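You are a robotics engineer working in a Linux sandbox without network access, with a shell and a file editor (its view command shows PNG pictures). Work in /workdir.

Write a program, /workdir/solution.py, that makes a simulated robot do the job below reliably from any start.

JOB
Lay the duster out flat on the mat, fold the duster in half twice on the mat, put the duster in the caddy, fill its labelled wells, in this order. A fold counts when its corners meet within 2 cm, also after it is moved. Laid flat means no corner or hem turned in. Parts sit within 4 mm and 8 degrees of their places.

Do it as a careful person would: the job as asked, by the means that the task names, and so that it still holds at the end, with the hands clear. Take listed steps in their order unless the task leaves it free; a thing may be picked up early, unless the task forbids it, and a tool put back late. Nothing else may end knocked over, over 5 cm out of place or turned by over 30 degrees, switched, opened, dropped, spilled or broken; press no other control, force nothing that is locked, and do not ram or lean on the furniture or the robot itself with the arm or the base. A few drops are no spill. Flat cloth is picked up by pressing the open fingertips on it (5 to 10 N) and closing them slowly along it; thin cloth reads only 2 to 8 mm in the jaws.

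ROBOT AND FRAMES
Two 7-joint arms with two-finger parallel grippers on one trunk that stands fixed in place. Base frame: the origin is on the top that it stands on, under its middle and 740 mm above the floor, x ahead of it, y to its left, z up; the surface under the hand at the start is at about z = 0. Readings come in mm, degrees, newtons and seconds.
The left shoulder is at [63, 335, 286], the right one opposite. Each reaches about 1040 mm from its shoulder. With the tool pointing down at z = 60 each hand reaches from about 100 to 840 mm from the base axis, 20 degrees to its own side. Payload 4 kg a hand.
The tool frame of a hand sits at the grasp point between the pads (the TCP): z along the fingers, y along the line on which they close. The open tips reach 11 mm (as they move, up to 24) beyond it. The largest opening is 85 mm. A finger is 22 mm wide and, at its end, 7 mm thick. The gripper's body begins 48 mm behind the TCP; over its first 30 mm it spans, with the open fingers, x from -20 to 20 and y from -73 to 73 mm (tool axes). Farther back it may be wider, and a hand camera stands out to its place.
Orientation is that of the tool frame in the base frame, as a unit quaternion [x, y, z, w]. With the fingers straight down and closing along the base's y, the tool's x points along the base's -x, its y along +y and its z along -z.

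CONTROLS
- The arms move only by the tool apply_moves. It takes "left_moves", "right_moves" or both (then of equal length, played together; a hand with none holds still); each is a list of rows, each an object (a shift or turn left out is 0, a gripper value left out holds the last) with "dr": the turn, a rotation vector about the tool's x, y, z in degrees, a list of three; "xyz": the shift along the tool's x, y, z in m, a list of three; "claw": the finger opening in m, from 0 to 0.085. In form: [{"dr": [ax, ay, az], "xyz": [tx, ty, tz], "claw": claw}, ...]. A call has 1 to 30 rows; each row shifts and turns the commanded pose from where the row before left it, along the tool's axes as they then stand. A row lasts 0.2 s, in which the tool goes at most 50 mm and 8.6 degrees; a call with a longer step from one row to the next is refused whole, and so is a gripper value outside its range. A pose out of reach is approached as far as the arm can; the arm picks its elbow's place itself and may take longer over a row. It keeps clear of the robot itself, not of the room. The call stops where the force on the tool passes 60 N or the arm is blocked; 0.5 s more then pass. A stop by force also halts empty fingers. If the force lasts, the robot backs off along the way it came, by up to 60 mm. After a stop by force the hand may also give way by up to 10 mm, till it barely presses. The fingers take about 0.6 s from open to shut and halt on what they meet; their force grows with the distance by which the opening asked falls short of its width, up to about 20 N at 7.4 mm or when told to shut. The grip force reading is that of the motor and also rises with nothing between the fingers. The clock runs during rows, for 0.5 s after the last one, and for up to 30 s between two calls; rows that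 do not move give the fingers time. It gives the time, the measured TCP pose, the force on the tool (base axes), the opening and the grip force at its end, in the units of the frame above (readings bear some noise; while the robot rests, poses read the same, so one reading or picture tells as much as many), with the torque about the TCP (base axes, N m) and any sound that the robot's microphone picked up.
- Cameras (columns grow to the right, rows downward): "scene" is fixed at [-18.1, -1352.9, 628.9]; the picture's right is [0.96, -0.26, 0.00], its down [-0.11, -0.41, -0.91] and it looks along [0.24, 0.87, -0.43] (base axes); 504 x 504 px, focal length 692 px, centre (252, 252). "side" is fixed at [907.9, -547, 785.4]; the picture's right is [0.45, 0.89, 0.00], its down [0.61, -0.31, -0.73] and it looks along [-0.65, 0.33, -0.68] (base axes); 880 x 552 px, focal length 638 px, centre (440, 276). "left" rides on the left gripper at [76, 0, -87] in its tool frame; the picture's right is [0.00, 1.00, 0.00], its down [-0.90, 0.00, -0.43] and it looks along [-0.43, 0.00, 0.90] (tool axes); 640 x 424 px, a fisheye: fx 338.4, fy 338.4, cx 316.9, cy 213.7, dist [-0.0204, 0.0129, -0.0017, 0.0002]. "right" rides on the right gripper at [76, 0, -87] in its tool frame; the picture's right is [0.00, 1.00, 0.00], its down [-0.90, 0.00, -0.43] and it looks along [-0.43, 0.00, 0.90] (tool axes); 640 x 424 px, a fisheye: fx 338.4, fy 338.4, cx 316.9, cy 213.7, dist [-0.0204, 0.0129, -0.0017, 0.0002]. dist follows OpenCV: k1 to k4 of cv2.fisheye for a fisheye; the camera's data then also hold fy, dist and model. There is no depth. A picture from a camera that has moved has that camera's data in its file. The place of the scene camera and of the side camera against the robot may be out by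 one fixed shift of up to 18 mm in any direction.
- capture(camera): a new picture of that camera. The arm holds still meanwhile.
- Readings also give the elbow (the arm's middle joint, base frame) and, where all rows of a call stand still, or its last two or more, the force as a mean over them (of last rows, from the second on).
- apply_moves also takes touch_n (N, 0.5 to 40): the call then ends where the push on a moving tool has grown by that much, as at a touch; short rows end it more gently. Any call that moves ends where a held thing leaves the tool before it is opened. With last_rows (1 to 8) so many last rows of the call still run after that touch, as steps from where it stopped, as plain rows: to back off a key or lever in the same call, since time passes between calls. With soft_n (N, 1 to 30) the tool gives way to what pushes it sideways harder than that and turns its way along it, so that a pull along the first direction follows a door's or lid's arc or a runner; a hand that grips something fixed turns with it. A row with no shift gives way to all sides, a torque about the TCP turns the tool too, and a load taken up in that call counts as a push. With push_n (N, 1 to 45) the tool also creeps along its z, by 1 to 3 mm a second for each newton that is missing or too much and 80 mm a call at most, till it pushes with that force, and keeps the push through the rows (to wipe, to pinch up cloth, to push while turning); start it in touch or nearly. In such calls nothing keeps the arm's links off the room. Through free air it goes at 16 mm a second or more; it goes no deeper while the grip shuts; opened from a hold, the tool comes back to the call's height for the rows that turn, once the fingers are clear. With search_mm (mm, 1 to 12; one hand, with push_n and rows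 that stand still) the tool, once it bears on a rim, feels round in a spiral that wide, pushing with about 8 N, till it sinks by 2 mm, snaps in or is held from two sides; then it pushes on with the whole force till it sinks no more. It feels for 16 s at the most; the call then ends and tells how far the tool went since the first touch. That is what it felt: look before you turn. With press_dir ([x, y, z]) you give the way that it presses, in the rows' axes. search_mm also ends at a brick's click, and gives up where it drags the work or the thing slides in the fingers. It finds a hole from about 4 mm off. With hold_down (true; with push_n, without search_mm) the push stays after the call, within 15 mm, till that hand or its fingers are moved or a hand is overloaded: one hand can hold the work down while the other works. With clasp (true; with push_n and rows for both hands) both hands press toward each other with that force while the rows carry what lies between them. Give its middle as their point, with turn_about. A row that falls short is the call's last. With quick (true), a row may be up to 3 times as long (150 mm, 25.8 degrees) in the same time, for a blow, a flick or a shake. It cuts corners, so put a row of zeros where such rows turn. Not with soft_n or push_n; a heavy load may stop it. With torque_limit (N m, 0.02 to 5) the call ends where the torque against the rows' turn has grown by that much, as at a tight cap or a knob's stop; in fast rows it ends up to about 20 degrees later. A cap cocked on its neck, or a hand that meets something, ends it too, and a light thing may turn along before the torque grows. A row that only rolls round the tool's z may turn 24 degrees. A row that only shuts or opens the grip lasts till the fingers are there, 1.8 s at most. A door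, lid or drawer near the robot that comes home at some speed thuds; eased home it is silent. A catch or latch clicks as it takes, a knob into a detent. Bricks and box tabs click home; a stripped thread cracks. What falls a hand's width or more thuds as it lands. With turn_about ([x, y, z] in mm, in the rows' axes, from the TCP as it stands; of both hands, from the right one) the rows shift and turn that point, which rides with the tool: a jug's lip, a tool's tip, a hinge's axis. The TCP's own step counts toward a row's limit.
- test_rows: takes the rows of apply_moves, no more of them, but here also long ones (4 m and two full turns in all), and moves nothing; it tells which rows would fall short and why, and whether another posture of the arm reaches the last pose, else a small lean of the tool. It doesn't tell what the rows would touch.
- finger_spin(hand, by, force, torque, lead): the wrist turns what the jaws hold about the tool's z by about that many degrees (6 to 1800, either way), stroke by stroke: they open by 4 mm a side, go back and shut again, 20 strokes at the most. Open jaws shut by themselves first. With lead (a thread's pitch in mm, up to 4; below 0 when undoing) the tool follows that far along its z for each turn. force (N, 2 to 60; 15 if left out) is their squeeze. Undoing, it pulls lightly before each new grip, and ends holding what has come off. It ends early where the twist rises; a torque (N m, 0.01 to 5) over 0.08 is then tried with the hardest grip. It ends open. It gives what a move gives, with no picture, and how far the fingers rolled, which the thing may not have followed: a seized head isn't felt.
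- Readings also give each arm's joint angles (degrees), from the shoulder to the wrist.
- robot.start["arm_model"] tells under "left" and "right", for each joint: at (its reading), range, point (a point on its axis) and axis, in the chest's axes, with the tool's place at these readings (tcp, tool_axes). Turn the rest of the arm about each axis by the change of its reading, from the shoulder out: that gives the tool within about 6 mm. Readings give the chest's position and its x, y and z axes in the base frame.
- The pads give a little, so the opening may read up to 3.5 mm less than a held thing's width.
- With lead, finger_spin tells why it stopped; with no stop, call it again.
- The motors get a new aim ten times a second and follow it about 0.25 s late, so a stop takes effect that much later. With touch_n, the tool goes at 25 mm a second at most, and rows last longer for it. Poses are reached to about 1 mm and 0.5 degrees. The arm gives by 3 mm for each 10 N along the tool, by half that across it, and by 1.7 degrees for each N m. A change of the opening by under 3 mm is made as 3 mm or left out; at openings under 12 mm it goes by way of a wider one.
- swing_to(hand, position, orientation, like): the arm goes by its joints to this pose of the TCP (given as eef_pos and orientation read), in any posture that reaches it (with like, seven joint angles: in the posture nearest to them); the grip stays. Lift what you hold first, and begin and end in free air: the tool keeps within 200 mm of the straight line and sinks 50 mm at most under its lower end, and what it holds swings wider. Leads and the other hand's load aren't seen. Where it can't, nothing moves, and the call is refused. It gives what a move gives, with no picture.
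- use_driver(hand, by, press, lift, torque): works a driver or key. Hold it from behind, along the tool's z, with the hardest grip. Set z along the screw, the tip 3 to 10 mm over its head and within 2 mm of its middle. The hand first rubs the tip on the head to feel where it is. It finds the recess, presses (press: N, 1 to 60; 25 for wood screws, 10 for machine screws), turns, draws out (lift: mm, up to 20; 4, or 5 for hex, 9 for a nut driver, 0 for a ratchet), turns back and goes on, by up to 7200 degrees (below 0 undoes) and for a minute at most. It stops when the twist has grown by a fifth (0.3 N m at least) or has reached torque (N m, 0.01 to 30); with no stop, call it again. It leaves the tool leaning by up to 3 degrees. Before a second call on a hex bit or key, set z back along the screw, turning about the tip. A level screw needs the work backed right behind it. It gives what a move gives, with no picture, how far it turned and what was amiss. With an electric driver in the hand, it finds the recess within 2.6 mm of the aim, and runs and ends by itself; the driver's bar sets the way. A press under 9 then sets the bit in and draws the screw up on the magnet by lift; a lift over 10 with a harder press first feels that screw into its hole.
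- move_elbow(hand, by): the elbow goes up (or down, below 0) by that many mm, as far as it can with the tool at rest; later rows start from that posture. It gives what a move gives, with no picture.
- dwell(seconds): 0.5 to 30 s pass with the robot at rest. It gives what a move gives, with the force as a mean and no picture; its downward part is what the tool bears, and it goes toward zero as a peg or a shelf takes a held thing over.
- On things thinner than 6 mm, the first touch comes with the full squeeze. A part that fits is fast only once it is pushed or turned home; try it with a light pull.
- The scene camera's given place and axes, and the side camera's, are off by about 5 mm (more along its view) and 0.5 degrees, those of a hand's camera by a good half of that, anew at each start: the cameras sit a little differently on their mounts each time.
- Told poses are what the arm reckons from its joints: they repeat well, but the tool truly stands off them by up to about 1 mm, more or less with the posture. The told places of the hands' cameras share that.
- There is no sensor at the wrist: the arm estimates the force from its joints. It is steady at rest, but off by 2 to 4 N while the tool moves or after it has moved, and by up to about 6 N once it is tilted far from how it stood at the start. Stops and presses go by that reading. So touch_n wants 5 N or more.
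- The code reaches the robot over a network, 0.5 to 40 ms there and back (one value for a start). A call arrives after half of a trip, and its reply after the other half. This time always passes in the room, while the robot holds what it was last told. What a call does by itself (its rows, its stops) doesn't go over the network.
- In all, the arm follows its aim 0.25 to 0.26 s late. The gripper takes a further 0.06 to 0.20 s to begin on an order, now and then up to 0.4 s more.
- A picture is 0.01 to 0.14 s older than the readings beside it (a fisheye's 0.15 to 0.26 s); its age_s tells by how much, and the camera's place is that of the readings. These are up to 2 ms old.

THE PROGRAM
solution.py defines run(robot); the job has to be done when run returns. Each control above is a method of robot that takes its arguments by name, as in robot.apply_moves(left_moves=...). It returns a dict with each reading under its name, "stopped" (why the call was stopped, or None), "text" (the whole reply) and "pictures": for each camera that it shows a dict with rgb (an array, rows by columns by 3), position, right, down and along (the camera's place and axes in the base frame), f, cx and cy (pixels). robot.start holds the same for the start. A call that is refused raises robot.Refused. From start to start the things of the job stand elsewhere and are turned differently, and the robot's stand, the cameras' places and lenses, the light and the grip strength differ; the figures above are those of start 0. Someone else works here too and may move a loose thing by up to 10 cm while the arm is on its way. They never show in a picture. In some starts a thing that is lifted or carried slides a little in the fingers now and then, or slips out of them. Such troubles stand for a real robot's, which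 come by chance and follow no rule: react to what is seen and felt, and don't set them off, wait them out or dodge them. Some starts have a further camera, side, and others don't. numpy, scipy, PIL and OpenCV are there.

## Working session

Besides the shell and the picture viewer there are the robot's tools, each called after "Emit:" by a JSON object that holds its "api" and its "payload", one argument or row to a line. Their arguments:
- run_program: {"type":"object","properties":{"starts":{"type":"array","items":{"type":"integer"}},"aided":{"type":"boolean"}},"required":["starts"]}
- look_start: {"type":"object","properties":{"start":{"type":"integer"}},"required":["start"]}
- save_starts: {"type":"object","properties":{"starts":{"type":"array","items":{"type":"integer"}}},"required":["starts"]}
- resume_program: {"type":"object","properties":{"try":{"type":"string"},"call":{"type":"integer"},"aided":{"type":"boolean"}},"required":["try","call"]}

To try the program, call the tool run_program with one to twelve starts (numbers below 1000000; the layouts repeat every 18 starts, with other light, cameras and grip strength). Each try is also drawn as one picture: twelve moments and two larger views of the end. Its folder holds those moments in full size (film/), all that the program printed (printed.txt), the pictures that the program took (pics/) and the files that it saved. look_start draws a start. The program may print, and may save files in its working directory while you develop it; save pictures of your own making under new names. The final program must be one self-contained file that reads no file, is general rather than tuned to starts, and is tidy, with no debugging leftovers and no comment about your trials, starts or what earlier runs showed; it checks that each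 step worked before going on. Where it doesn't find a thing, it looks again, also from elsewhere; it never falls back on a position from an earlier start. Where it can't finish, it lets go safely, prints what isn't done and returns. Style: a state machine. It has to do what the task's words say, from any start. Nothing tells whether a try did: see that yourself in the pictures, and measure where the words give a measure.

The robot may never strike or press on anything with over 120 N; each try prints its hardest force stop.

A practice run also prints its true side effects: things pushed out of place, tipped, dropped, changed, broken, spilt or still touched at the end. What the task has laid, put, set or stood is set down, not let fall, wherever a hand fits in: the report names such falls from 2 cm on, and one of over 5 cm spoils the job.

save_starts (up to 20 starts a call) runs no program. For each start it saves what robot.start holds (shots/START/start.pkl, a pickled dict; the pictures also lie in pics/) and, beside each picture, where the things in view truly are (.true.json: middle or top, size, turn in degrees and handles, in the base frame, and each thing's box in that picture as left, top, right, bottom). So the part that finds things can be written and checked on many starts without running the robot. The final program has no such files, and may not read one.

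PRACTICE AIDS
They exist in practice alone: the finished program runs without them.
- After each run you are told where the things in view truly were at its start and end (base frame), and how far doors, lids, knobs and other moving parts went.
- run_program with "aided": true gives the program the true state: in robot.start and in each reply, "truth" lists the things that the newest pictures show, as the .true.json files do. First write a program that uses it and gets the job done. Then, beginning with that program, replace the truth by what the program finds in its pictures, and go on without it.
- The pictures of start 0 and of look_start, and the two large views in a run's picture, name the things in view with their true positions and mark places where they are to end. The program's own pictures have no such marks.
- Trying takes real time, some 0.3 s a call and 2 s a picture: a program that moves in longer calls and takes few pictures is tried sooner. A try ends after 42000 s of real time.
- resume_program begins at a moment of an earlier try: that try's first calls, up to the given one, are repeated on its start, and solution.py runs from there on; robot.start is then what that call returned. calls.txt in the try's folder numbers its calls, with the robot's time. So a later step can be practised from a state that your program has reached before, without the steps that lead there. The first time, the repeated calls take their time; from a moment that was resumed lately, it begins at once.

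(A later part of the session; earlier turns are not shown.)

```bash
cd /workdir && wc -l src/*.py && cat b2.sh && cat src/p6_states.py
```

```text
   109 src/harness.py
   357 src/p1_core.py
   288 src/p2_view.py
   223 src/p3_items.py
   125 src/p4_cloth.py
   392 src/p5_job.py
   506 src/p6_states.py
  2000 total
python build.py dev - && sed -i 's/^STOP=None; FIRST=None; NOREC=True/STOP="lay_anew"; FIRST=None; NOREC=False/' solution.py
# ---------------------------------------------------------------- the job

FLAT_MIDDLE = (83.0, 46.0)                     # where the flat duster clears the robot's feet
SPINE = np.array([[271.0, 224], [-93, 223]])   # where the ends of the first fold lie within reach
HANG = 216.0                                   # the v at which the strip's end is held up
STROKES = down(5, 16, 85), down(45, 28, 35), down(0), down(0, 5)      # how the hands reach its corners
READY = {"right": ([135, 20, 150], down(45, 15, 85), 0), "left": ([0, 250, 170], down(0), 0)}
STEPS = "spread", "lay_anew", "smooth", "fold_once", "align", "put_in", "fill"      # for each stage
NO_CLOTH = 0.7                                 # jaws that are shut farther than this are empty
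PLEAT = 1.75, 3.5                              # between these openings the jaws hold one even pleat
TWO_LAYERS = 2.8                               # the least opening of jaws that hold both layers of the strip
TWO_FACES = 2.1                                # the same, where they hold them flat
OVERHANG = 18.0                                # how far the duster in the tray may seem to reach over its walls
HANDS_APART = 280.0                            # the distance at which the hands can turn freely
MOST_VISITS = {"choose": 200, "recover": 50, "park": 40, "fill": 30}      # for other states: 8


class Job(Porter):
    """The state machine.  Each state does one step, checks it and names the next state."""

    def run(self, state="survey"):
        visits = collections.Counter()
        while state != "done" and visits[state] < MOST_VISITS.get(state, 8):
            visits[state] += 1
            try:
                state = getattr(self, state)()
            except Trouble as trouble:
                print(f"{state}: {trouble}")
                state = "recover"
        self.finish(state == "done")

    def survey(self):
        """Find the caddy, the mat and the items."""
        self.arms.frame = Frame()
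        pictures = self.first_look()
        pictures.append(self.find_frame(pictures[-1]))
        self.arms.raise_elbow("left", 20)
        self.find_items([self.view(pictures[2]), self.view(pictures[-1])])
        return "choose"

    def choose(self):
        """Name the step that is due."""
        if self.to_park():
            return "park"
        return "check" if len(self.filled) == len(ITEMS) else STEPS[self.stage]

    def recover(self):
        """Put down what the hands hold, and look where everything is."""
        self.clear_hands()
        if self.caddy is None:
            return "survey"
        views = [self.view_from(by_camera([420, 150, 360], down(-60, 5)), left=LEFT_ASIDE),
                 self.view_from(self.overhead([220, 60], 470))]
        self.check_caddy(views[1])
        self.find_items(views)
        if self.stage != STOWED:
            self.find_stage()
        return "choose"

    def check(self):
        """See that the duster lies in the tray and each item stands in its well."""
        views = [self.view_from(self.overhead(self.caddy.place(ahead, 60), 330)) for ahead in (-80, 40)]
        for name, item in ITEMS.items():
            parts = [dataclasses.replace(item, bands=((paint, max(start, Caddy.TOP), end, *rest),))
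                     for paint, start, end, *rest in item.bands if end > Caddy.TOP + 10]
            score = max(find_standing(views, part, self.caddy.well(name), 8, lambda feet: Caddy.FLOOR)[2] for part in parts)
            if score < 0.15 and name in trace_wells(views[0], self.caddy):
                self.filled.remove(name)
                raise Trouble(f"the {name} is not seen in its well")
        return "done"

    def finish(self, done):
        """Take the hands clear, and say what is left undone."""
        try:
            self.clear_hands()
        except Trouble as trouble:
            print(f"the hands may not be clear: {trouble}")
        steps = {FLAT: "lay the duster flat", HALVED: "fold it once", QUARTERED: "fold it again",
                 STOWED: "put it in the caddy"}
        left = [step for stage, step in steps.items() if self.stage < stage]
        left += [f"put the {name} in its well" for name in Caddy.WELLS if name not in self.filled]
        print("The job is done." if done else "Not done: " + ", ".join(left or ["the last check"]) + ".")

    def clear_hands(self):
        """Set down an item or lay down the duster, open the hands and raise them."""
        arms = self.arms
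        gripping = [hand for hand in HANDS if arms.gap(hand) > NO_CLOTH and arms.now[hand + "_grip_force"] > 8]
        if "right" in gripping and arms.gap("right") > 18:
            arms.go(right=(at(arms.place("right"), 20), None), step=3, touch_n=6)
        elif gripping and self.stage < QUARTERED and max(arms.place(hand)[2] for hand in gripping) > 140:
            lowered = {"left": ([-20, 260, 40], down(0)), "right": ([0, 60, 40], down(0))}
            if "left" not in gripping:
                arms.go(left=LEFT_ASIDE, slack=60)
            elif "right" not in gripping:
                arms.go(right=([330, -40, 300], down(0)), slack=60)
            arms.go(**{hand: lowered[hand] for hand in gripping}, step=25, slack=60)
        arms.jaws(**{hand: min(85, arms.gap(hand) + 22) for hand in HANDS})
        with contextlib.suppress(Trouble):
            arms.go(**{hand: (at(arms.place(hand), max(HOVER + 30, arms.place(hand)[2])), None) for hand in HANDS},
                    step=30, slack=60)
        if min(arms.place(hand)[2] for hand in HANDS) < HOVER - 30:
            raise Trouble("the hands could not be raised")
        apart = at(arms.place("left") - arms.place("right"), 0)
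        if np.linalg.norm(apart) < HANDS_APART - 10:
            arms.shift(left=unit(apart) * HANDS_APART - apart, slack=60)
        arms.raise_elbow("right", 70)

    # ---- the items

    def to_park(self):
        """The items that have to be stood somewhere else first."""
        return [name for name, (foot, axis) in self.places.items() if name not in self.filled
                and (axis[2] < 0.7 or foot[2] > 8 or in_the_way(foot) and self.stage != STOWED)]

    def neighbours(self, name):
        """The loose items that stand right beside an item."""
        outside = item_points(ITEMS[name], *self.places[name])
        return [other for other, (foot, _) in self.places.items() if other not in (name, *self.filled)
                and min(span(point, foot) for point in outside) < ITEMS[other].width / 2 + 25]

    def park(self):
        """Stand one item that has fallen, or is in the way of the duster or of such an item, on a free place."""
        waiting = sorted(self.to_park(), key=lambda name: -self.places[name][0][1])
        choices = [(name, least) for names, least in ((waiting, 12), (waiting, 5), (self.neighbours(waiting[0]), 1),
                                                      (waiting, 1), (waiting, -4)) for name in names]
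        grasps = ((name, least, self.grasp_pose(name, least)) for name, least in choices)
        name, least, grasp = next((choice for choice in grasps if choice[2]), (waiting[0], 0, None))
        if grasp is None or self.doubts > 2:
            self.doubts = 0
            self.roll_clear(name)
            return "recover"
        if self.sight(name, grasp):
            self.stand_down(name, self.take(name, self.grasp_pose(name, least) or grasp))
        return "choose"

    def fill(self):
        """Stand the next item in its well."""
        name = next(name for name in Caddy.WELLS if name not in self.filled)
        grasp = self.grasp_pose(name, 3, for_well=True)
        for_well = grasp is not None
        grasp = grasp or self.grasp_pose(name, 1) or self.grasp_pose(name, -4)
        if grasp is None:
            raise Trouble(f"the {name} cannot be reached")
        if self.sight(name, grasp):
            hold = self.take(name, self.grasp_pose(name, 1, for_well) or grasp)
            if not for_well:
                self.stand_down(name, hold)
            elif self.insert(name, hold):
                self.filled.append(name)
        return "choose"

    # ---- looking at the duster

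    def holding(self, *hands):
        for hand in hands:
            if self.arms.gap(hand) < NO_CLOTH:
                raise Trouble(f"the {hand} hand has no cloth")

    def see_cloth(self, middle, height, reach=300):
        """Take the left hand aside and look down on the duster."""
        view = self.view_from(self.overhead(middle, height), left=LEFT_ASIDE)
        for hand in HANDS:
            self.arms.raise_elbow(hand, 20)
        self.shape = find_cloth(view, at(middle, 0), reach, MAT_TOP + 3)
        if self.shape is None:
            raise Trouble("the duster was not found")

    def overhang(self):
        """How far the duster, as last seen, reaches over the tray's walls."""
        return np.abs(self.caddy.local(self.shape.outline)[:, :2]).max() - Caddy.TRAY

    def find_stage(self):
        """Look for the duster on the whole bench and tell from its shape how far it has got."""
        self.see_cloth([280, 30], 500, 480)
        if self.stage == HEAPED and self.overhang() < 60:
            return
        self.see_cloth(np.clip(self.shape.middle[:2], [90, -60], [520, 135]), 480 if self.stage < HALVED else 360, 380)
        if self.stage >= HALVED and self.shape.measures(*QUARTER):
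            self.stage = STOWED if self.overhang() < OVERHANG else QUARTERED
        elif self.stage >= FLAT and self.shape.measures(*ROUGH_HALF):
            self.stage = HALVED
        else:
            self.stage = OPEN if self.shape.lies_open() else RUMPLED

    def tray_corners(self):
        """Look into the tray; give the duster's two corners on the mat's side in the tray's frame."""
        for _ in range(2):
            view = self.view_from(by_camera(self.caddy.place(-20, 30, 300), down(self.caddy.heading + 15, -12)))
            if self.check_caddy(view):
                break
        caddy = self.caddy
        tips = [cloth_tip(view, caddy.place(-85, side * 85), 62, 8, caddy.heading + side * 135) for side in (1, -1)]
        if any(tip is None for tip in tips):
            raise Trouble("the duster's corners were not found")
        return [caddy.local(tip) for tip in tips]

    # ---- laying it flat

    def tray_grips(self):
        """For each hand, a corner of the duster in the tray, the place to pinch it at, the rotation and the opening."""
        left, right = self.tray_corners()
        caddy = self.caddy
        place = caddy.place(max(right[0] + 18, -92), max(right[1] + 22, -85), 8)
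        grips = {"right": (right, place, down(caddy.heading + 20, 10, caddy.heading), 24)}
        for lean in range(14, 36, 4):
            rot = down(caddy.heading, -lean)
            off_wall = 2 + 11 / math.cos(math.radians(lean)) + 22 * math.tan(math.radians(lean))
            place = caddy.place(max(left[0] + 12, off_wall - Caddy.TRAY), min(left[1] - 22, 80), 8)
            if self.arms.reaches("left", (at(place, 100), rot)):
                break
        return {**grips, "left": (left, place, rot, 38)}

    def take_corners(self):
        """Pinch and raise two neighbouring corners of the duster in the tray; give the length of hem between the hands."""
        arms, grips = self.arms, self.tray_grips()
        arms.raise_elbow("right", 20)
        empty, insets = list(grips), {}
        for deeper in (0, 6, 12, 3):
            for hand in empty:
                corner, place, rot, opening = grips[hand]
                place = place + along(self.caddy.heading) * deeper
                way = [(*by_tips(place + UP * 60, rot, opening), opening), by_tips(place, rot, opening)]
                if span(arms.place(hand), place) > 100 and hand == "left":
                    way.insert(0, (place + [-110, 50, 200], rot, opening))
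                arms.move(**{hand: way})
                arms.pinch([hand], opening, 7)
                insets[hand] = abs(self.caddy.local(place)[1] - corner[1])
            with contextlib.suppress(Trouble):
                arms.shift(left=UP * 75, right=UP * 75, step=25, rest=2)
            empty = [hand for hand in grips if arms.gap(hand) < NO_CLOTH]
            if not empty:
                return CLOTH - 28 - sum(insets.values())
            arms.go(**{hand: by_tips(place + UP * (60 if hand in empty else 4), rot)
                       for hand, (_, place, rot, _) in grips.items()}, step=25)
        raise Trouble("the duster's corners could not be pinched")

    def spread(self):
        """Lift the duster out of the tray by two neighbouring corners and lay it out."""
        arms, reach = self.arms, self.take_corners()
        level = (arms.place("left") + arms.place("right"))[1] / 2
        arms.move(step=30, rest=5, **both([
            side_by_side([370, 0.7 * level + 15, 206], -90, 220, down(0, -22), down(20, 10, 0)),
            side_by_side([345, 0.3 * level + 50, 336], -90, reach - 25, down(0, -26), down(22)),
            side_by_side([330, 75, 396], -90, reach - 4, *HANGING)]))
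        return self.lay_out(reach)

    def pinch_pleats(self, poses):
        """Pinch a pleat with each hand at its pose; once more where one is thin."""
        arms = self.arms
        for _ in range(2):
            arms.jaws(left=36, right=36)
            arms.go(**poses)
            arms.pinch(HANDS, 36, 5.5)
            arms.shift(left=UP * 3, right=UP * 3, rest=3)
            if min(map(arms.gap, HANDS)) > PLEAT[0]:
                return

    def lay_anew(self):
        """Take a duster that lies badly by the ends of one hem and lay it out again."""
        arms = self.arms
        ends = self.shape.neighbours()
        if ends is None:
            raise Trouble("no corners of the duster were found")
        poses = {}
        for (hand, end), rot in itertools.product(zip(("right", "left"), ends), STROKES[:3]):
            pose = by_tips(at(end, 7), rot, 36)
            if arms.reaches(hand, pose) and self.room_at(pose, None, 36) > -26 and self.caddy.distance(end) > 35:
                poses[hand] = pose
        if not poses:
            raise Trouble("the duster's corners cannot be reached")
        arms.move(**{hand: [(at(place, 190), rot, 36 * (len(poses) - 1)), (place, rot)]
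                     for hand, (place, rot) in poses.items()})
        if len(poses) == 1:
            hand, = poses
            way = at({"left": [-40, 325], "right": [60, 100]}[hand] - poses[hand][0][:2], 0)
            arms.drag(**{hand: unit(way) * min(130, np.linalg.norm(way))})
            arms.shift(**{hand: UP * 130})
            self.see_cloth([110, 100], 500, 380)
            return "lay_anew"
        self.pinch_pleats(poses)
        arms.shift(left=UP * 60, right=UP * 60, step=25, rest=2)
        self.holding(*HANDS)
        width = min(max(span(*ends) - 8, 200), CLOTH - 54)
        arms.move(step=30, **both([side_by_side([120, 110, 190], -90, width, down(-15, 10, 180), down(20, 10, 100)),
                                   side_by_side([330, 75, 396], -90, width, *HANGING)]))
        arms.move(touch_n=8, rest=4, **both([side_by_side([330, 75, 396], -90, CLOTH - 52, *HANGING)]))
        return self.lay_out(span(*map(arms.tips, HANDS)))

    def lay_out(self, reach):
        """Lower the hanging duster onto its hem and draw it down over the mat."""
        arms = self.arms
        self.holding(*HANDS)
        arms.move(step=25, **both([
            side_by_side([330, 75, 346], -90, reach - 4, down(-10, 26, 175), down(25, 5, 90)),
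            side_by_side([305, 74, 328], -90, reach - 2, down(-10, 24, 175), down(26, 8, 95)),
            side_by_side([250, 72, 304], -90, reach, down(-10, 22, 175), down(28, 12, 100)),
            side_by_side([95, 65, 146], -90, reach + 3, down(-15, 10, 180), down(35, 25, 100))]))
        arms.move(step=20, **both([side_by_side([-62, 50, 12], -90, reach, down(-20, 5, 90), down(30, 15, 85))]))
        arms.jaws(left=35, right=35)
        arms.shift(left=[10, 10, 120], right=[10, -5, 120])
        self.see_cloth([90, 45], 480)
        if not self.shape.lies_open():
            raise Trouble("the duster does not lie open")
        self.stage = OPEN
        return "choose"

    def smooth(self):
        """Draw opposite corners to their places with the fingertips, till the duster lies flat and square."""
        sides, patience = [], 3
        for _ in range(14):
            shape = self.shape
            shifts = at(FLAT_MIDDLE, shape.corners[0, 2]) + OUTWARD * (CLOTH / 2 - 2) - shape.corners
            misses = np.linalg.norm(shifts, axis=1)
            if shape.measures(CLOTH - 4, CLOTH - 4, 6) and misses.max() < 13:
                self.stage = FLAT
                return "choose"
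            if not shape.lies_open():
                break
            sides.append(shape.sides)
            longest = np.max(sides[-3:], axis=0)
            blunt = max((longest.argmin(), (longest.argmin() + 1) % 4), key=lambda end: shape.bluntness[end])
            if len(sides) >= patience + 2 * (shape.bluntness[blunt] < 22) and longest.min() < CLOTH - 20:
                self.stroke({blunt: ([55, 55, 0], -OUTWARD[blunt] * 70)})
                sides, patience = [], 5
            else:
                pair = (0, 2) if misses[::2].max() > misses[1::2].max() else (1, 3)
                self.stroke({i: ([24, 15, 0], shifts[i] * min(1, 60 / misses[i])) for i in pair})
            self.see_cloth([90, 45], 480)
        print("smooth: the duster does not lie flat")
        self.stage = RUMPLED
        return "choose"

    def stroke(self, strokes):
        """Draw the duster along by some corners, each given with how far inside it to press, and the shift.

        Drawn outward, a corner pulls the cloth flat; drawn inward, it rolls out what is turned under.
        """
        arms, ways, shifts = self.arms, {}, {}
        for i, (inside, shift) in strokes.items():
            hand = "right" if i < 2 or i + 1 in strokes else "left"
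            pose = by_tips(at(self.shape.corners[i] - OUTWARD[i] * inside, 4.5), STROKES[i])
            ways[hand], shifts[hand] = [READY[hand], (pose[0] + UP * 70, pose[1]), pose], shift
        arms.move(**ways)
        arms.drag(**shifts)
        arms.move(**{hand: [(arms.place(hand) + UP * 80, None), READY[hand]] for hand in ways})

    # ---- folding it and putting it away

    def midway(self):
        """The v halfway between the two corners beside the left hand, as its camera shows them."""
        view = View(self.arms.robot.capture(camera="left")["pictures"]["left"], self.arms.frame, white=self.white)
        tips = [cloth_tip(view, self.arms.tips("left") + [-28, side * 150, 0], 70, 4, side * 115) for side in (-1, 1)]
        return np.mean([math.nan if tip is None else tip[1] for tip in tips])

    def fold_once(self):
        """Lift the duster by the ends of its middle line and lay the two halves down together."""
        arms, corners = self.arms, self.shape.corners
        ends = (corners[0] + corners[3]) / 2, (corners[1] + corners[2]) / 2
        heading, distance = heading_of(ends[1] - ends[0]), span(*ends) - 56
        middle, rot = sum(ends) / 2 - [0, 2, 0], down(heading)
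        places = [middle + along(heading) * side * distance / 2 for side in (-1, 1)]

        def line(*places):
            return both(side_by_side(place, 0, distance - 2, down(0), down(0)) for place in np.array(places, float))

        def pleated():
            return all(PLEAT[0] < arms.gap(hand) < PLEAT[1] for hand in HANDS)

        def over_ends(height):
            return {hand: by_tips(at(place, height), rot, 36) for hand, place in zip(HANDS, places)}

        arms.go(right=(at(places[1], 170), rot, 36), left=(at(places[0] + [15, 60, 0], 190), rot, 36))
        arms.go(**over_ends(60), rest=1)
        midway = self.midway()
        self.pinch_pleats(over_ends(6))
        if not pleated():
            raise Trouble("the duster was not pinched evenly")
        arms.move(step=25, rest=1, **line((102, middle[1], 60)))
        if not pleated() or abs(self.midway() - midway + 3) > 7:
            arms.move(step=15, **line((middle[0], middle[1], 12)))
            raise Trouble("the duster does not rise evenly")
        arms.move(step=25, rest=4, **line((106, middle[1], 195)))
        self.holding(*HANDS)
        arms.move(step=20, **line((92, 15, 195), (90, 20, 170), (88, 60, 150), (86, 90, 120),
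                                  (84, 150, 65), (84, 208, 12)))
        arms.jaws(left=36, right=36)
        arms.shift(left=UP * 90, right=UP * 90)
        self.see_cloth([90, 135], 330)
        if not self.shape.measures(*ROUGH_HALF):
            raise Trouble("the first fold is not even")
        self.stage = HALVED
        return "choose"

    def align(self):
        """Where the strip has shifted or is wrinkled, draw the ends of its fold to their places."""
        for _ in range(5):
            misses = SPINE - self.shape.corners[2:, :2]
            shifts = np.c_[np.clip(misses, [-110, 0], [110, 60]), [0, 0]]
            if not self.shape.measures(*ROUGH_HALF) or self.shape.hems_span() > CLOTH + 18:
                break
            if self.shape.measures(*HALF) and np.abs(shifts).max() < 22:
                return "fold_twice"
            self.stroke({2: ([25, 12, 0], shifts[0]), 3: ([25, 12, 0], shifts[1])})
            self.see_cloth([110, 135], 360)
        print("align: the first fold is not even")
        self.stage = RUMPLED
        return "choose"

    def lift_spine(self):
        """Pinch the strip's near end at its fold with the left hand, and raise it."""
        arms, corners = self.arms, self.shape.corners
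        outward = heading_of(corners[2] + corners[1] - corners[3] - corners[0])
        place = self.shape.end_at(corners[2, 1] - 13) - along(outward) * 21
        rot = tip_over(90, 3) * down(88 + outward, 8, outward)
        arms.move(left=[([90, 250, 220], down(60), 54), by_tips(place + UP * 100, rot, 54)],
                  right=[([300, 50, 180], down(120, 15, -15)), by_camera([place[0] + 75, HANG - 105, 200], down(150, 28, -15))])
        for _ in range(3):
            arms.move(left=[by_tips(place + UP * height, rot, 54) for height in (40, 9)])
            arms.pinch(["left"], 54, inward=-along(outward))
            if arms.gap("left") > TWO_LAYERS:
                grip = at(arms.tips("left"), 0)
                arms.move(left=[by_tips(grip + [8, 2, 25], across(0, 8)), by_tips([grip[0] - 5, HANG, 92], across(-25, 10))],
                          step=15, rest=2)
                return
            arms.jaws(left=54)
        raise Trouble("the strip's end could not be pinched")

    def take_hems(self):
        """Take the corner that hangs from the left hand by its faces, so that it gets no crease."""
        arms = self.arms
        lookout, rot = arms.pose("right"), down(145, 55, -5)
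        for deeper, behind in ((0, 7), (3, 12), (6, 3), (3, 19), (6, 12)):
            self.holding("left")
            tip = cloth_tip(self.view(), arms.tips("left") + [50, -85, 0], 70, 2, -5)
            if tip is not None:
                place = by_tips([tip[0] - 34 - deeper, 0.6 * tip[1] + 0.4 * (HANG - 95) + 21, 12], rot)[0]
                around = place + [0, behind, 2]
                before = around - rot.apply(UP) * 55
                arms.move(right=[(before, rot, 46), (around, rot), (around, rot, 34), (place, rot)], step=15)
                arms.jaws(right=0)
                if arms.gap("right") > TWO_FACES:
                    return
                arms.move(right=[(None, None, 34), (before, rot), (*lookout, 85)], rest=2)
        arms.go(left=by_tips(at(arms.tips("left") + [10, 60, 0], 14), across(0, 8)), step=15)
        raise Trouble("the strip's hanging corner was not caught")

    def fold_twice(self):
        """Hold the strip's near end by both corners, draw it clear of the trunk and turn it over onto the far end."""
        arms = self.arms
        self.lift_spine()
        self.take_hems()
        corner, heading = np.array([10.0, 60.0, 0.0]), 0.0
        arms.move(**page_poses(corner - along(0) * 35, heading, 0, 1), step=15)
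        for first, last in ((0, 4), (4, 6)):
            self.holding(*HANDS)
            arms.move(**page_poses(corner, heading, first, last), step=20, rest=1)
            view = self.view()
            seen = cloth_tip(view, corner, 55, 5, -135)
            corner = corner if seen is None else at(seen, 0)
            seen = None if first else cloth_tip(view, corner + [0, 175, 0], 50, 10, 135)
            heading = heading if seen is None else np.clip(heading_of(seen - corner) - 87.5, -8, 8)
        arms.move(**page_poses(corner, heading, 6, 7), step=20)
        arms.jaws(right=20)
        place = arms.place("right")
        arms.move(right=[(place + [-40, -6, 16], None), (place + [-45, -30, 70], None)], step=15)
        arms.jaws(left=44)
        arms.shift(left=[-45, 0, -2], step=10)
        arms.go(left=(arms.place("left") + [0, 50, 120], None), right=(arms.place("right") + [70, 0, 50], across(0, 0)))
        self.lead = 45.0
        self.see_cloth([105, 135], 300)
        if not self.shape.measures(*QUARTER):
            raise Trouble("the second fold is not even")
        self.stage = QUARTERED
        return "choose"

    def put_in(self):
        """Take the folded duster by its closed corner, which ties all the layers, and draw it into the tray."""
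        arms, shape = self.arms, self.shape
        self.check_caddy(self.view_from(self.overhead(self.caddy.place(-90, 130), 300)))
        caddy = self.caddy
        corner = shape.corners[np.argmax(shape.corners @ along(self.lead))]
        outward = heading_of(corner - shape.middle) - 45
        place = at(corner - along(outward) * 10 - along(outward + 90) * 20, 0 if caddy.distance(corner) > 0 else 4)
        rot = down(outward + 90, 12, outward)
        arms.move(right=[(*by_tips(place + UP * 90, rot, 52), 52), by_tips(place + UP * 14, rot, 52)])
        arms.pinch(["right"], 52, inward=-along(outward))
        way = [(np.array([205.0, 195, 30]), -10), (np.array([255.0, 145, 40]), -30)]
        way += [(caddy.place(ahead, left, z), caddy.heading + turn) for ahead, left, z, turn in INTO_TRAY]
        onward = along(caddy.heading - 45)
        way = [step for step in way[:-1] if (step[0] - place) @ onward > 20] + way[-1:]
        for part in way[:2], way[2:-3], way[2:][-3:]:
            self.holding("right")
            if part:
                arms.move(right=[by_tips(tips, down(turn + 90, 18, turn)) for tips, turn in part], step=20)
                self.lead = 22 + part[-1][1] * 0.75 if arms.gap("right") > NO_CLOTH else self.lead - 15
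        arms.jaws(right=25)
        arms.shift(right=along(caddy.heading - 90) * 15 + UP * 80)
        self.see_cloth(caddy.place(0, 30)[:2], 330, 250)
        if self.overhang() > OVERHANG or not self.shape.measures(*QUARTER):
            raise Trouble("the duster does not lie folded in the tray")
        self.stage = STOWED
        return "choose"


def run(robot):
    Job(robot).run()
```

```bash
cd /workdir && sh b2.sh && python -c "import ast;ast.parse(open('solution.py').read())" && cat src/harness.py && cat res.py && cat build.py
```

```text
import pickle, time, json, traceback
STATE=None
_log=open('log.txt','w')
def log(*a): print(*a,file=_log,flush=True)
np.set_printoptions(precision=1,suppress=True,linewidth=200)
_UV=Frame((110,-103,0),-45)
class Spy:
    def __init__(s,r): s.r=r; s.start=r.start; s.Refused=r.Refused; s.n=0; s.last=r.start; s.truth={}; s.note(r.start)
    def note(s,L):
        for t in L.get('truth') or []: s.truth[t['name']+('_top' if 'top' in t else '')]=t
    def __getattr__(s,name):
        def f(**kw):
            if time.time()-T0>LIMIT or s.n>900: raise SystemError('harness limit')
            try: L=getattr(s.r,name)(**kw)
            except s.r.Refused as e:
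                log('REFUSED',name,e); raise
            s.n+=1; s.note(L)
            if name=='capture':
                log(f'#{s.n} capture',kw['camera'],_dust(L)); _items(L,s)
                if False: json.dump(L['truth'],open(f'truth_{s.n:03d}.json','w'))
                return L
            if name=='test_rows': log(f'#{s.n} test',L['text'][:300]); return L
            s.last=L
            hs=[h for h in HANDS if h+'_moves' in kw or kw.get('hand')==h] or HANDS
            for h in hs:
                log(f"#{s.n} t={L['clock']:.1f} {name[:2]} {h[0]} {_UV.from_base(L[h+'_eef_pos'])} F={_UV.turn.inv().apply(L[h+'_wrist_force'])} gap={L[h+'_finger_gap']} J={np.round(L[h+'_joint angles']).astype(int)}",L['stopped'] or '')
            ex=[l for l in L['text'].split('\n') if not re.match(r'(clock|left_|right_|chest|truth)',l)]
            ex=' '.join(ex).strip()
            if ex: log('     >',ex[:400])
            d=_dust(L)
            if d and d!=getattr(s,'_d',None) : log('     ',d)
            s.__dict__['_d']=d
            return L
        if name.startswith('_'): raise AttributeError(name)
        return f
import re
def _items(L,s):
    seen=s.__dict__.setdefault('_i',{})
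    for t in L.get('truth') or []:
        if any(k in t['name'] for k in('oil','polish','grease','brush')) or t['name']=='caddy' and 'centre' in t:
            now=(_UV.from_base(t['centre']),t.get('tilt',0)); was=seen.get(t['name'])
            if was is None or np.abs(was[0]-now[0]).max()>2 or abs(was[1]-now[1])>2: log('      true',t['name'],now[0],'tilt',now[1]); seen[t['name']]=now
def _dust(L):
    for t in L.get('truth') or []:
        if t['name']=='duster':
            c=np.array(t['own_corners']);d=c[:,None]-c[None]
            return f"own {np.round(_UV.from_base(c)).astype(int).tolist()} D {np.linalg.norm(d[...,:2],axis=-1).max():.0f}/{np.linalg.norm(d,axis=-1).max():.0f} open {t['lies_open']} top {t['top_z']}"
    return ''
STOP=None; FIRST=None; NOREC=True
def _wrap(name):
    f=globals()[name]
    def g(*a,**k):
        r=f(*a,**k)
        if name=='find_cloth' and r is not None: log('   cloth',np.round(r.corners[:,:2]).astype(int).tolist(),'sides',r.sides,'area',round(r.area/360**2,3),'blunt',r.bluntness)
        elif name in('find_standing','find_lying'): log('  ',name[5:],a[1].width,r[0],round(heading_of(r[1])),round(r[2],2))
        elif name=='find_held': log('   held',a[1].width,r[0],'was',a[3][0],'tilt',round(math.degrees(math.atan2(r[1][0],-r[1][2])-math.atan2(a[3][1][0],-a[3][1][2])),1))
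        elif name=='trace_disc':
            if sys._getframe(1).f_code.co_name not in('<dictcomp>','trace_wells'): log('   disc',a[1],r)
        else: log('  ',name,r)
        return r
    globals()[name]=g
import sys
for _n in('find_cloth','cloth_tip','find_standing','find_lying','find_held','trace_disc','calibrate','find_mat'): _wrap(_n)
def _dump(job):
    d={k:v for k,v in job.__dict__.items() if k not in('arms',)}
    def pl(v): return ('obj',type(v).__name__,v.__dict__) if type(v).__name__ in('Caddy','Shape') else v
    return {k:pl(v) for k,v in d.items()},job.arms.frame.__dict__,job.model
def make(robot):
    robot=Spy(robot); state='survey'
    if STATE:
        state,n,(d,fr,model)=pickle.loads(STATE); robot.start.update(model); robot.n=n
    job=Job(robot); job.model={k:robot.start[k] for k in('arm_model','chest position')}
    if STATE:
        for k,v in d.items():
            if isinstance(v,tuple) and v and isinstance(v[0],str) and v[0]=='obj': o=object.__new__(globals()[v[1]]); o.__dict__=v[2]; v=o
            setattr(job,k,v)
        job.arms.frame.__dict__=fr
        if 'lead' not in d and job.stage: job.stage+=1
    for nm in [n for n in STATES if hasattr(job,n)]:
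        def w(f=getattr(job,nm),nm=nm):
            log(f'== {nm} after call {robot.n} rt={time.time()-T0:.0f} cpu={time.process_time():.0f}')
            d=_dump(job); d=({k:v for k,v in d[0].items() if not callable(v) and k!='troubles'},)+d[1:]
            pickle.dump((nm,robot.n,d),open(f'state_{robot.n:03d}_{nm}.pkl','wb'))
            if nm==STOP or nm=='recover' and STOP and NOREC: return 'done'
            try: return f()
            except Trouble as t:
                log('!! TROUBLE',t)
                for c in ('side','right'):
                    if SNAP and c in CAMS: robot.capture(camera=c)
                raise
        setattr(job,nm,w)
    return job,FIRST or state
SNAP=False; LIMIT=2600; CAMS=['right']
STATES=['recover','survey','park','smooth','lay_anew','check','spread','fold_once','align','fold_twice','put_in','fill']
T0=time.time()
def run(robot):
    if 'side' in robot.start.get('pictures',{}) or STATE: CAMS.append('side')
    job,state=make(robot)
    try: job.run(state)
    except Trouble: pass
    except Exception: log(traceback.format_exc())
    log(f'== end rt={time.time()-T0:.0f}')
def resume(robot,n=None):
    CAMS.append('side'); job,state=make(robot); job.arms.robot.n=n or job.arms.robot.n; return job,job.arms
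def guarded(f):
    def run(robot):
        try: f(robot)
        except Exception: log(traceback.format_exc())
    return run
import sys,re,glob,collections,numpy as np
def rel(c,rot=0):
    a=np.radians(rot); R=np.array([[np.cos(a),-np.sin(a),0],[np.sin(a),np.cos(a),0],[0,0,1]]); return str(np.round((c[1:]-c[0])@R.T).astype(int).tolist()).replace(' ','')
for d in sorted(sum((glob.glob(f'runs/{a}_*') if '_' not in a else ['runs/'+a] for a in sys.argv[1:]),[]),key=lambda d:(d[:8],int(d.split('start')[1]))):
    out=[]; c=None; T=collections.Counter(); it={}; seen=set(); st=''
    for l in open(d+'/log.txt'):
        m=re.search(r'own (\[\[.*\]\]) D (\S+)',l)
        if m: c=np.array(eval(m[1])); D=m[2]
        if l.startswith('=='):
            w=l.split(); st=w[1]+'#'+(w[4] if len(w)>4 else '')
            if w[1]=='put_in' and 'p' not in seen: seen.add('p'); out.append(f'mat A{c[0,:2].tolist()} {rel(c)} {D}')
            if w[1]=='lay_anew': out.append(st)
            if w[1]=='end' and c is not None: out.append(f'end {rel(c,90)} {D}')
        if l.startswith('!!'):
            k=l[11:].strip().replace('a move was stopped: stopped in row','row')[:44]; T[k]+=1
            if T[k]==1: out.append(f'<{st} {k}>')
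        m=re.search(r'true (tool oil|polish|grease|round).*\[([^\]]*)\] tilt (\d+)',l)
        if m: it[m[1]]=float(m[2].split()[2])
    ok=sum(abs(it.get(k,0)-z)<1.5 for k,z in (('tool oil',58),('polish',27),('grease',44),('round',57)))
    print(d[5:],f'wells {ok}',' '.join(out))
import sys,glob,os,pickle,re
# usage: build.py final | dev [harness] [state.pkl]
parts=''.join(open(f).read().rstrip('\n')+'\n\n\n' for f in sorted(glob.glob('/workdir/src/p*.py'))).rstrip('\n')+'\n'
open('/workdir/main.py','w').write(parts)
if sys.argv[1]=='final': out=parts
else:
    out=parts+'\n\n'+open('/workdir/src/harness.py').read()
    st=open(sys.argv[3],'rb').read() if len(sys.argv)>3 else None
    out+=f'\nSTATE={st!r}\n'
    if len(sys.argv)>2 and sys.argv[2]!='-': out+=open(sys.argv[2]).read()
open('/workdir/solution.py','w').write(out)
compile(out,'solution.py','exec')
```

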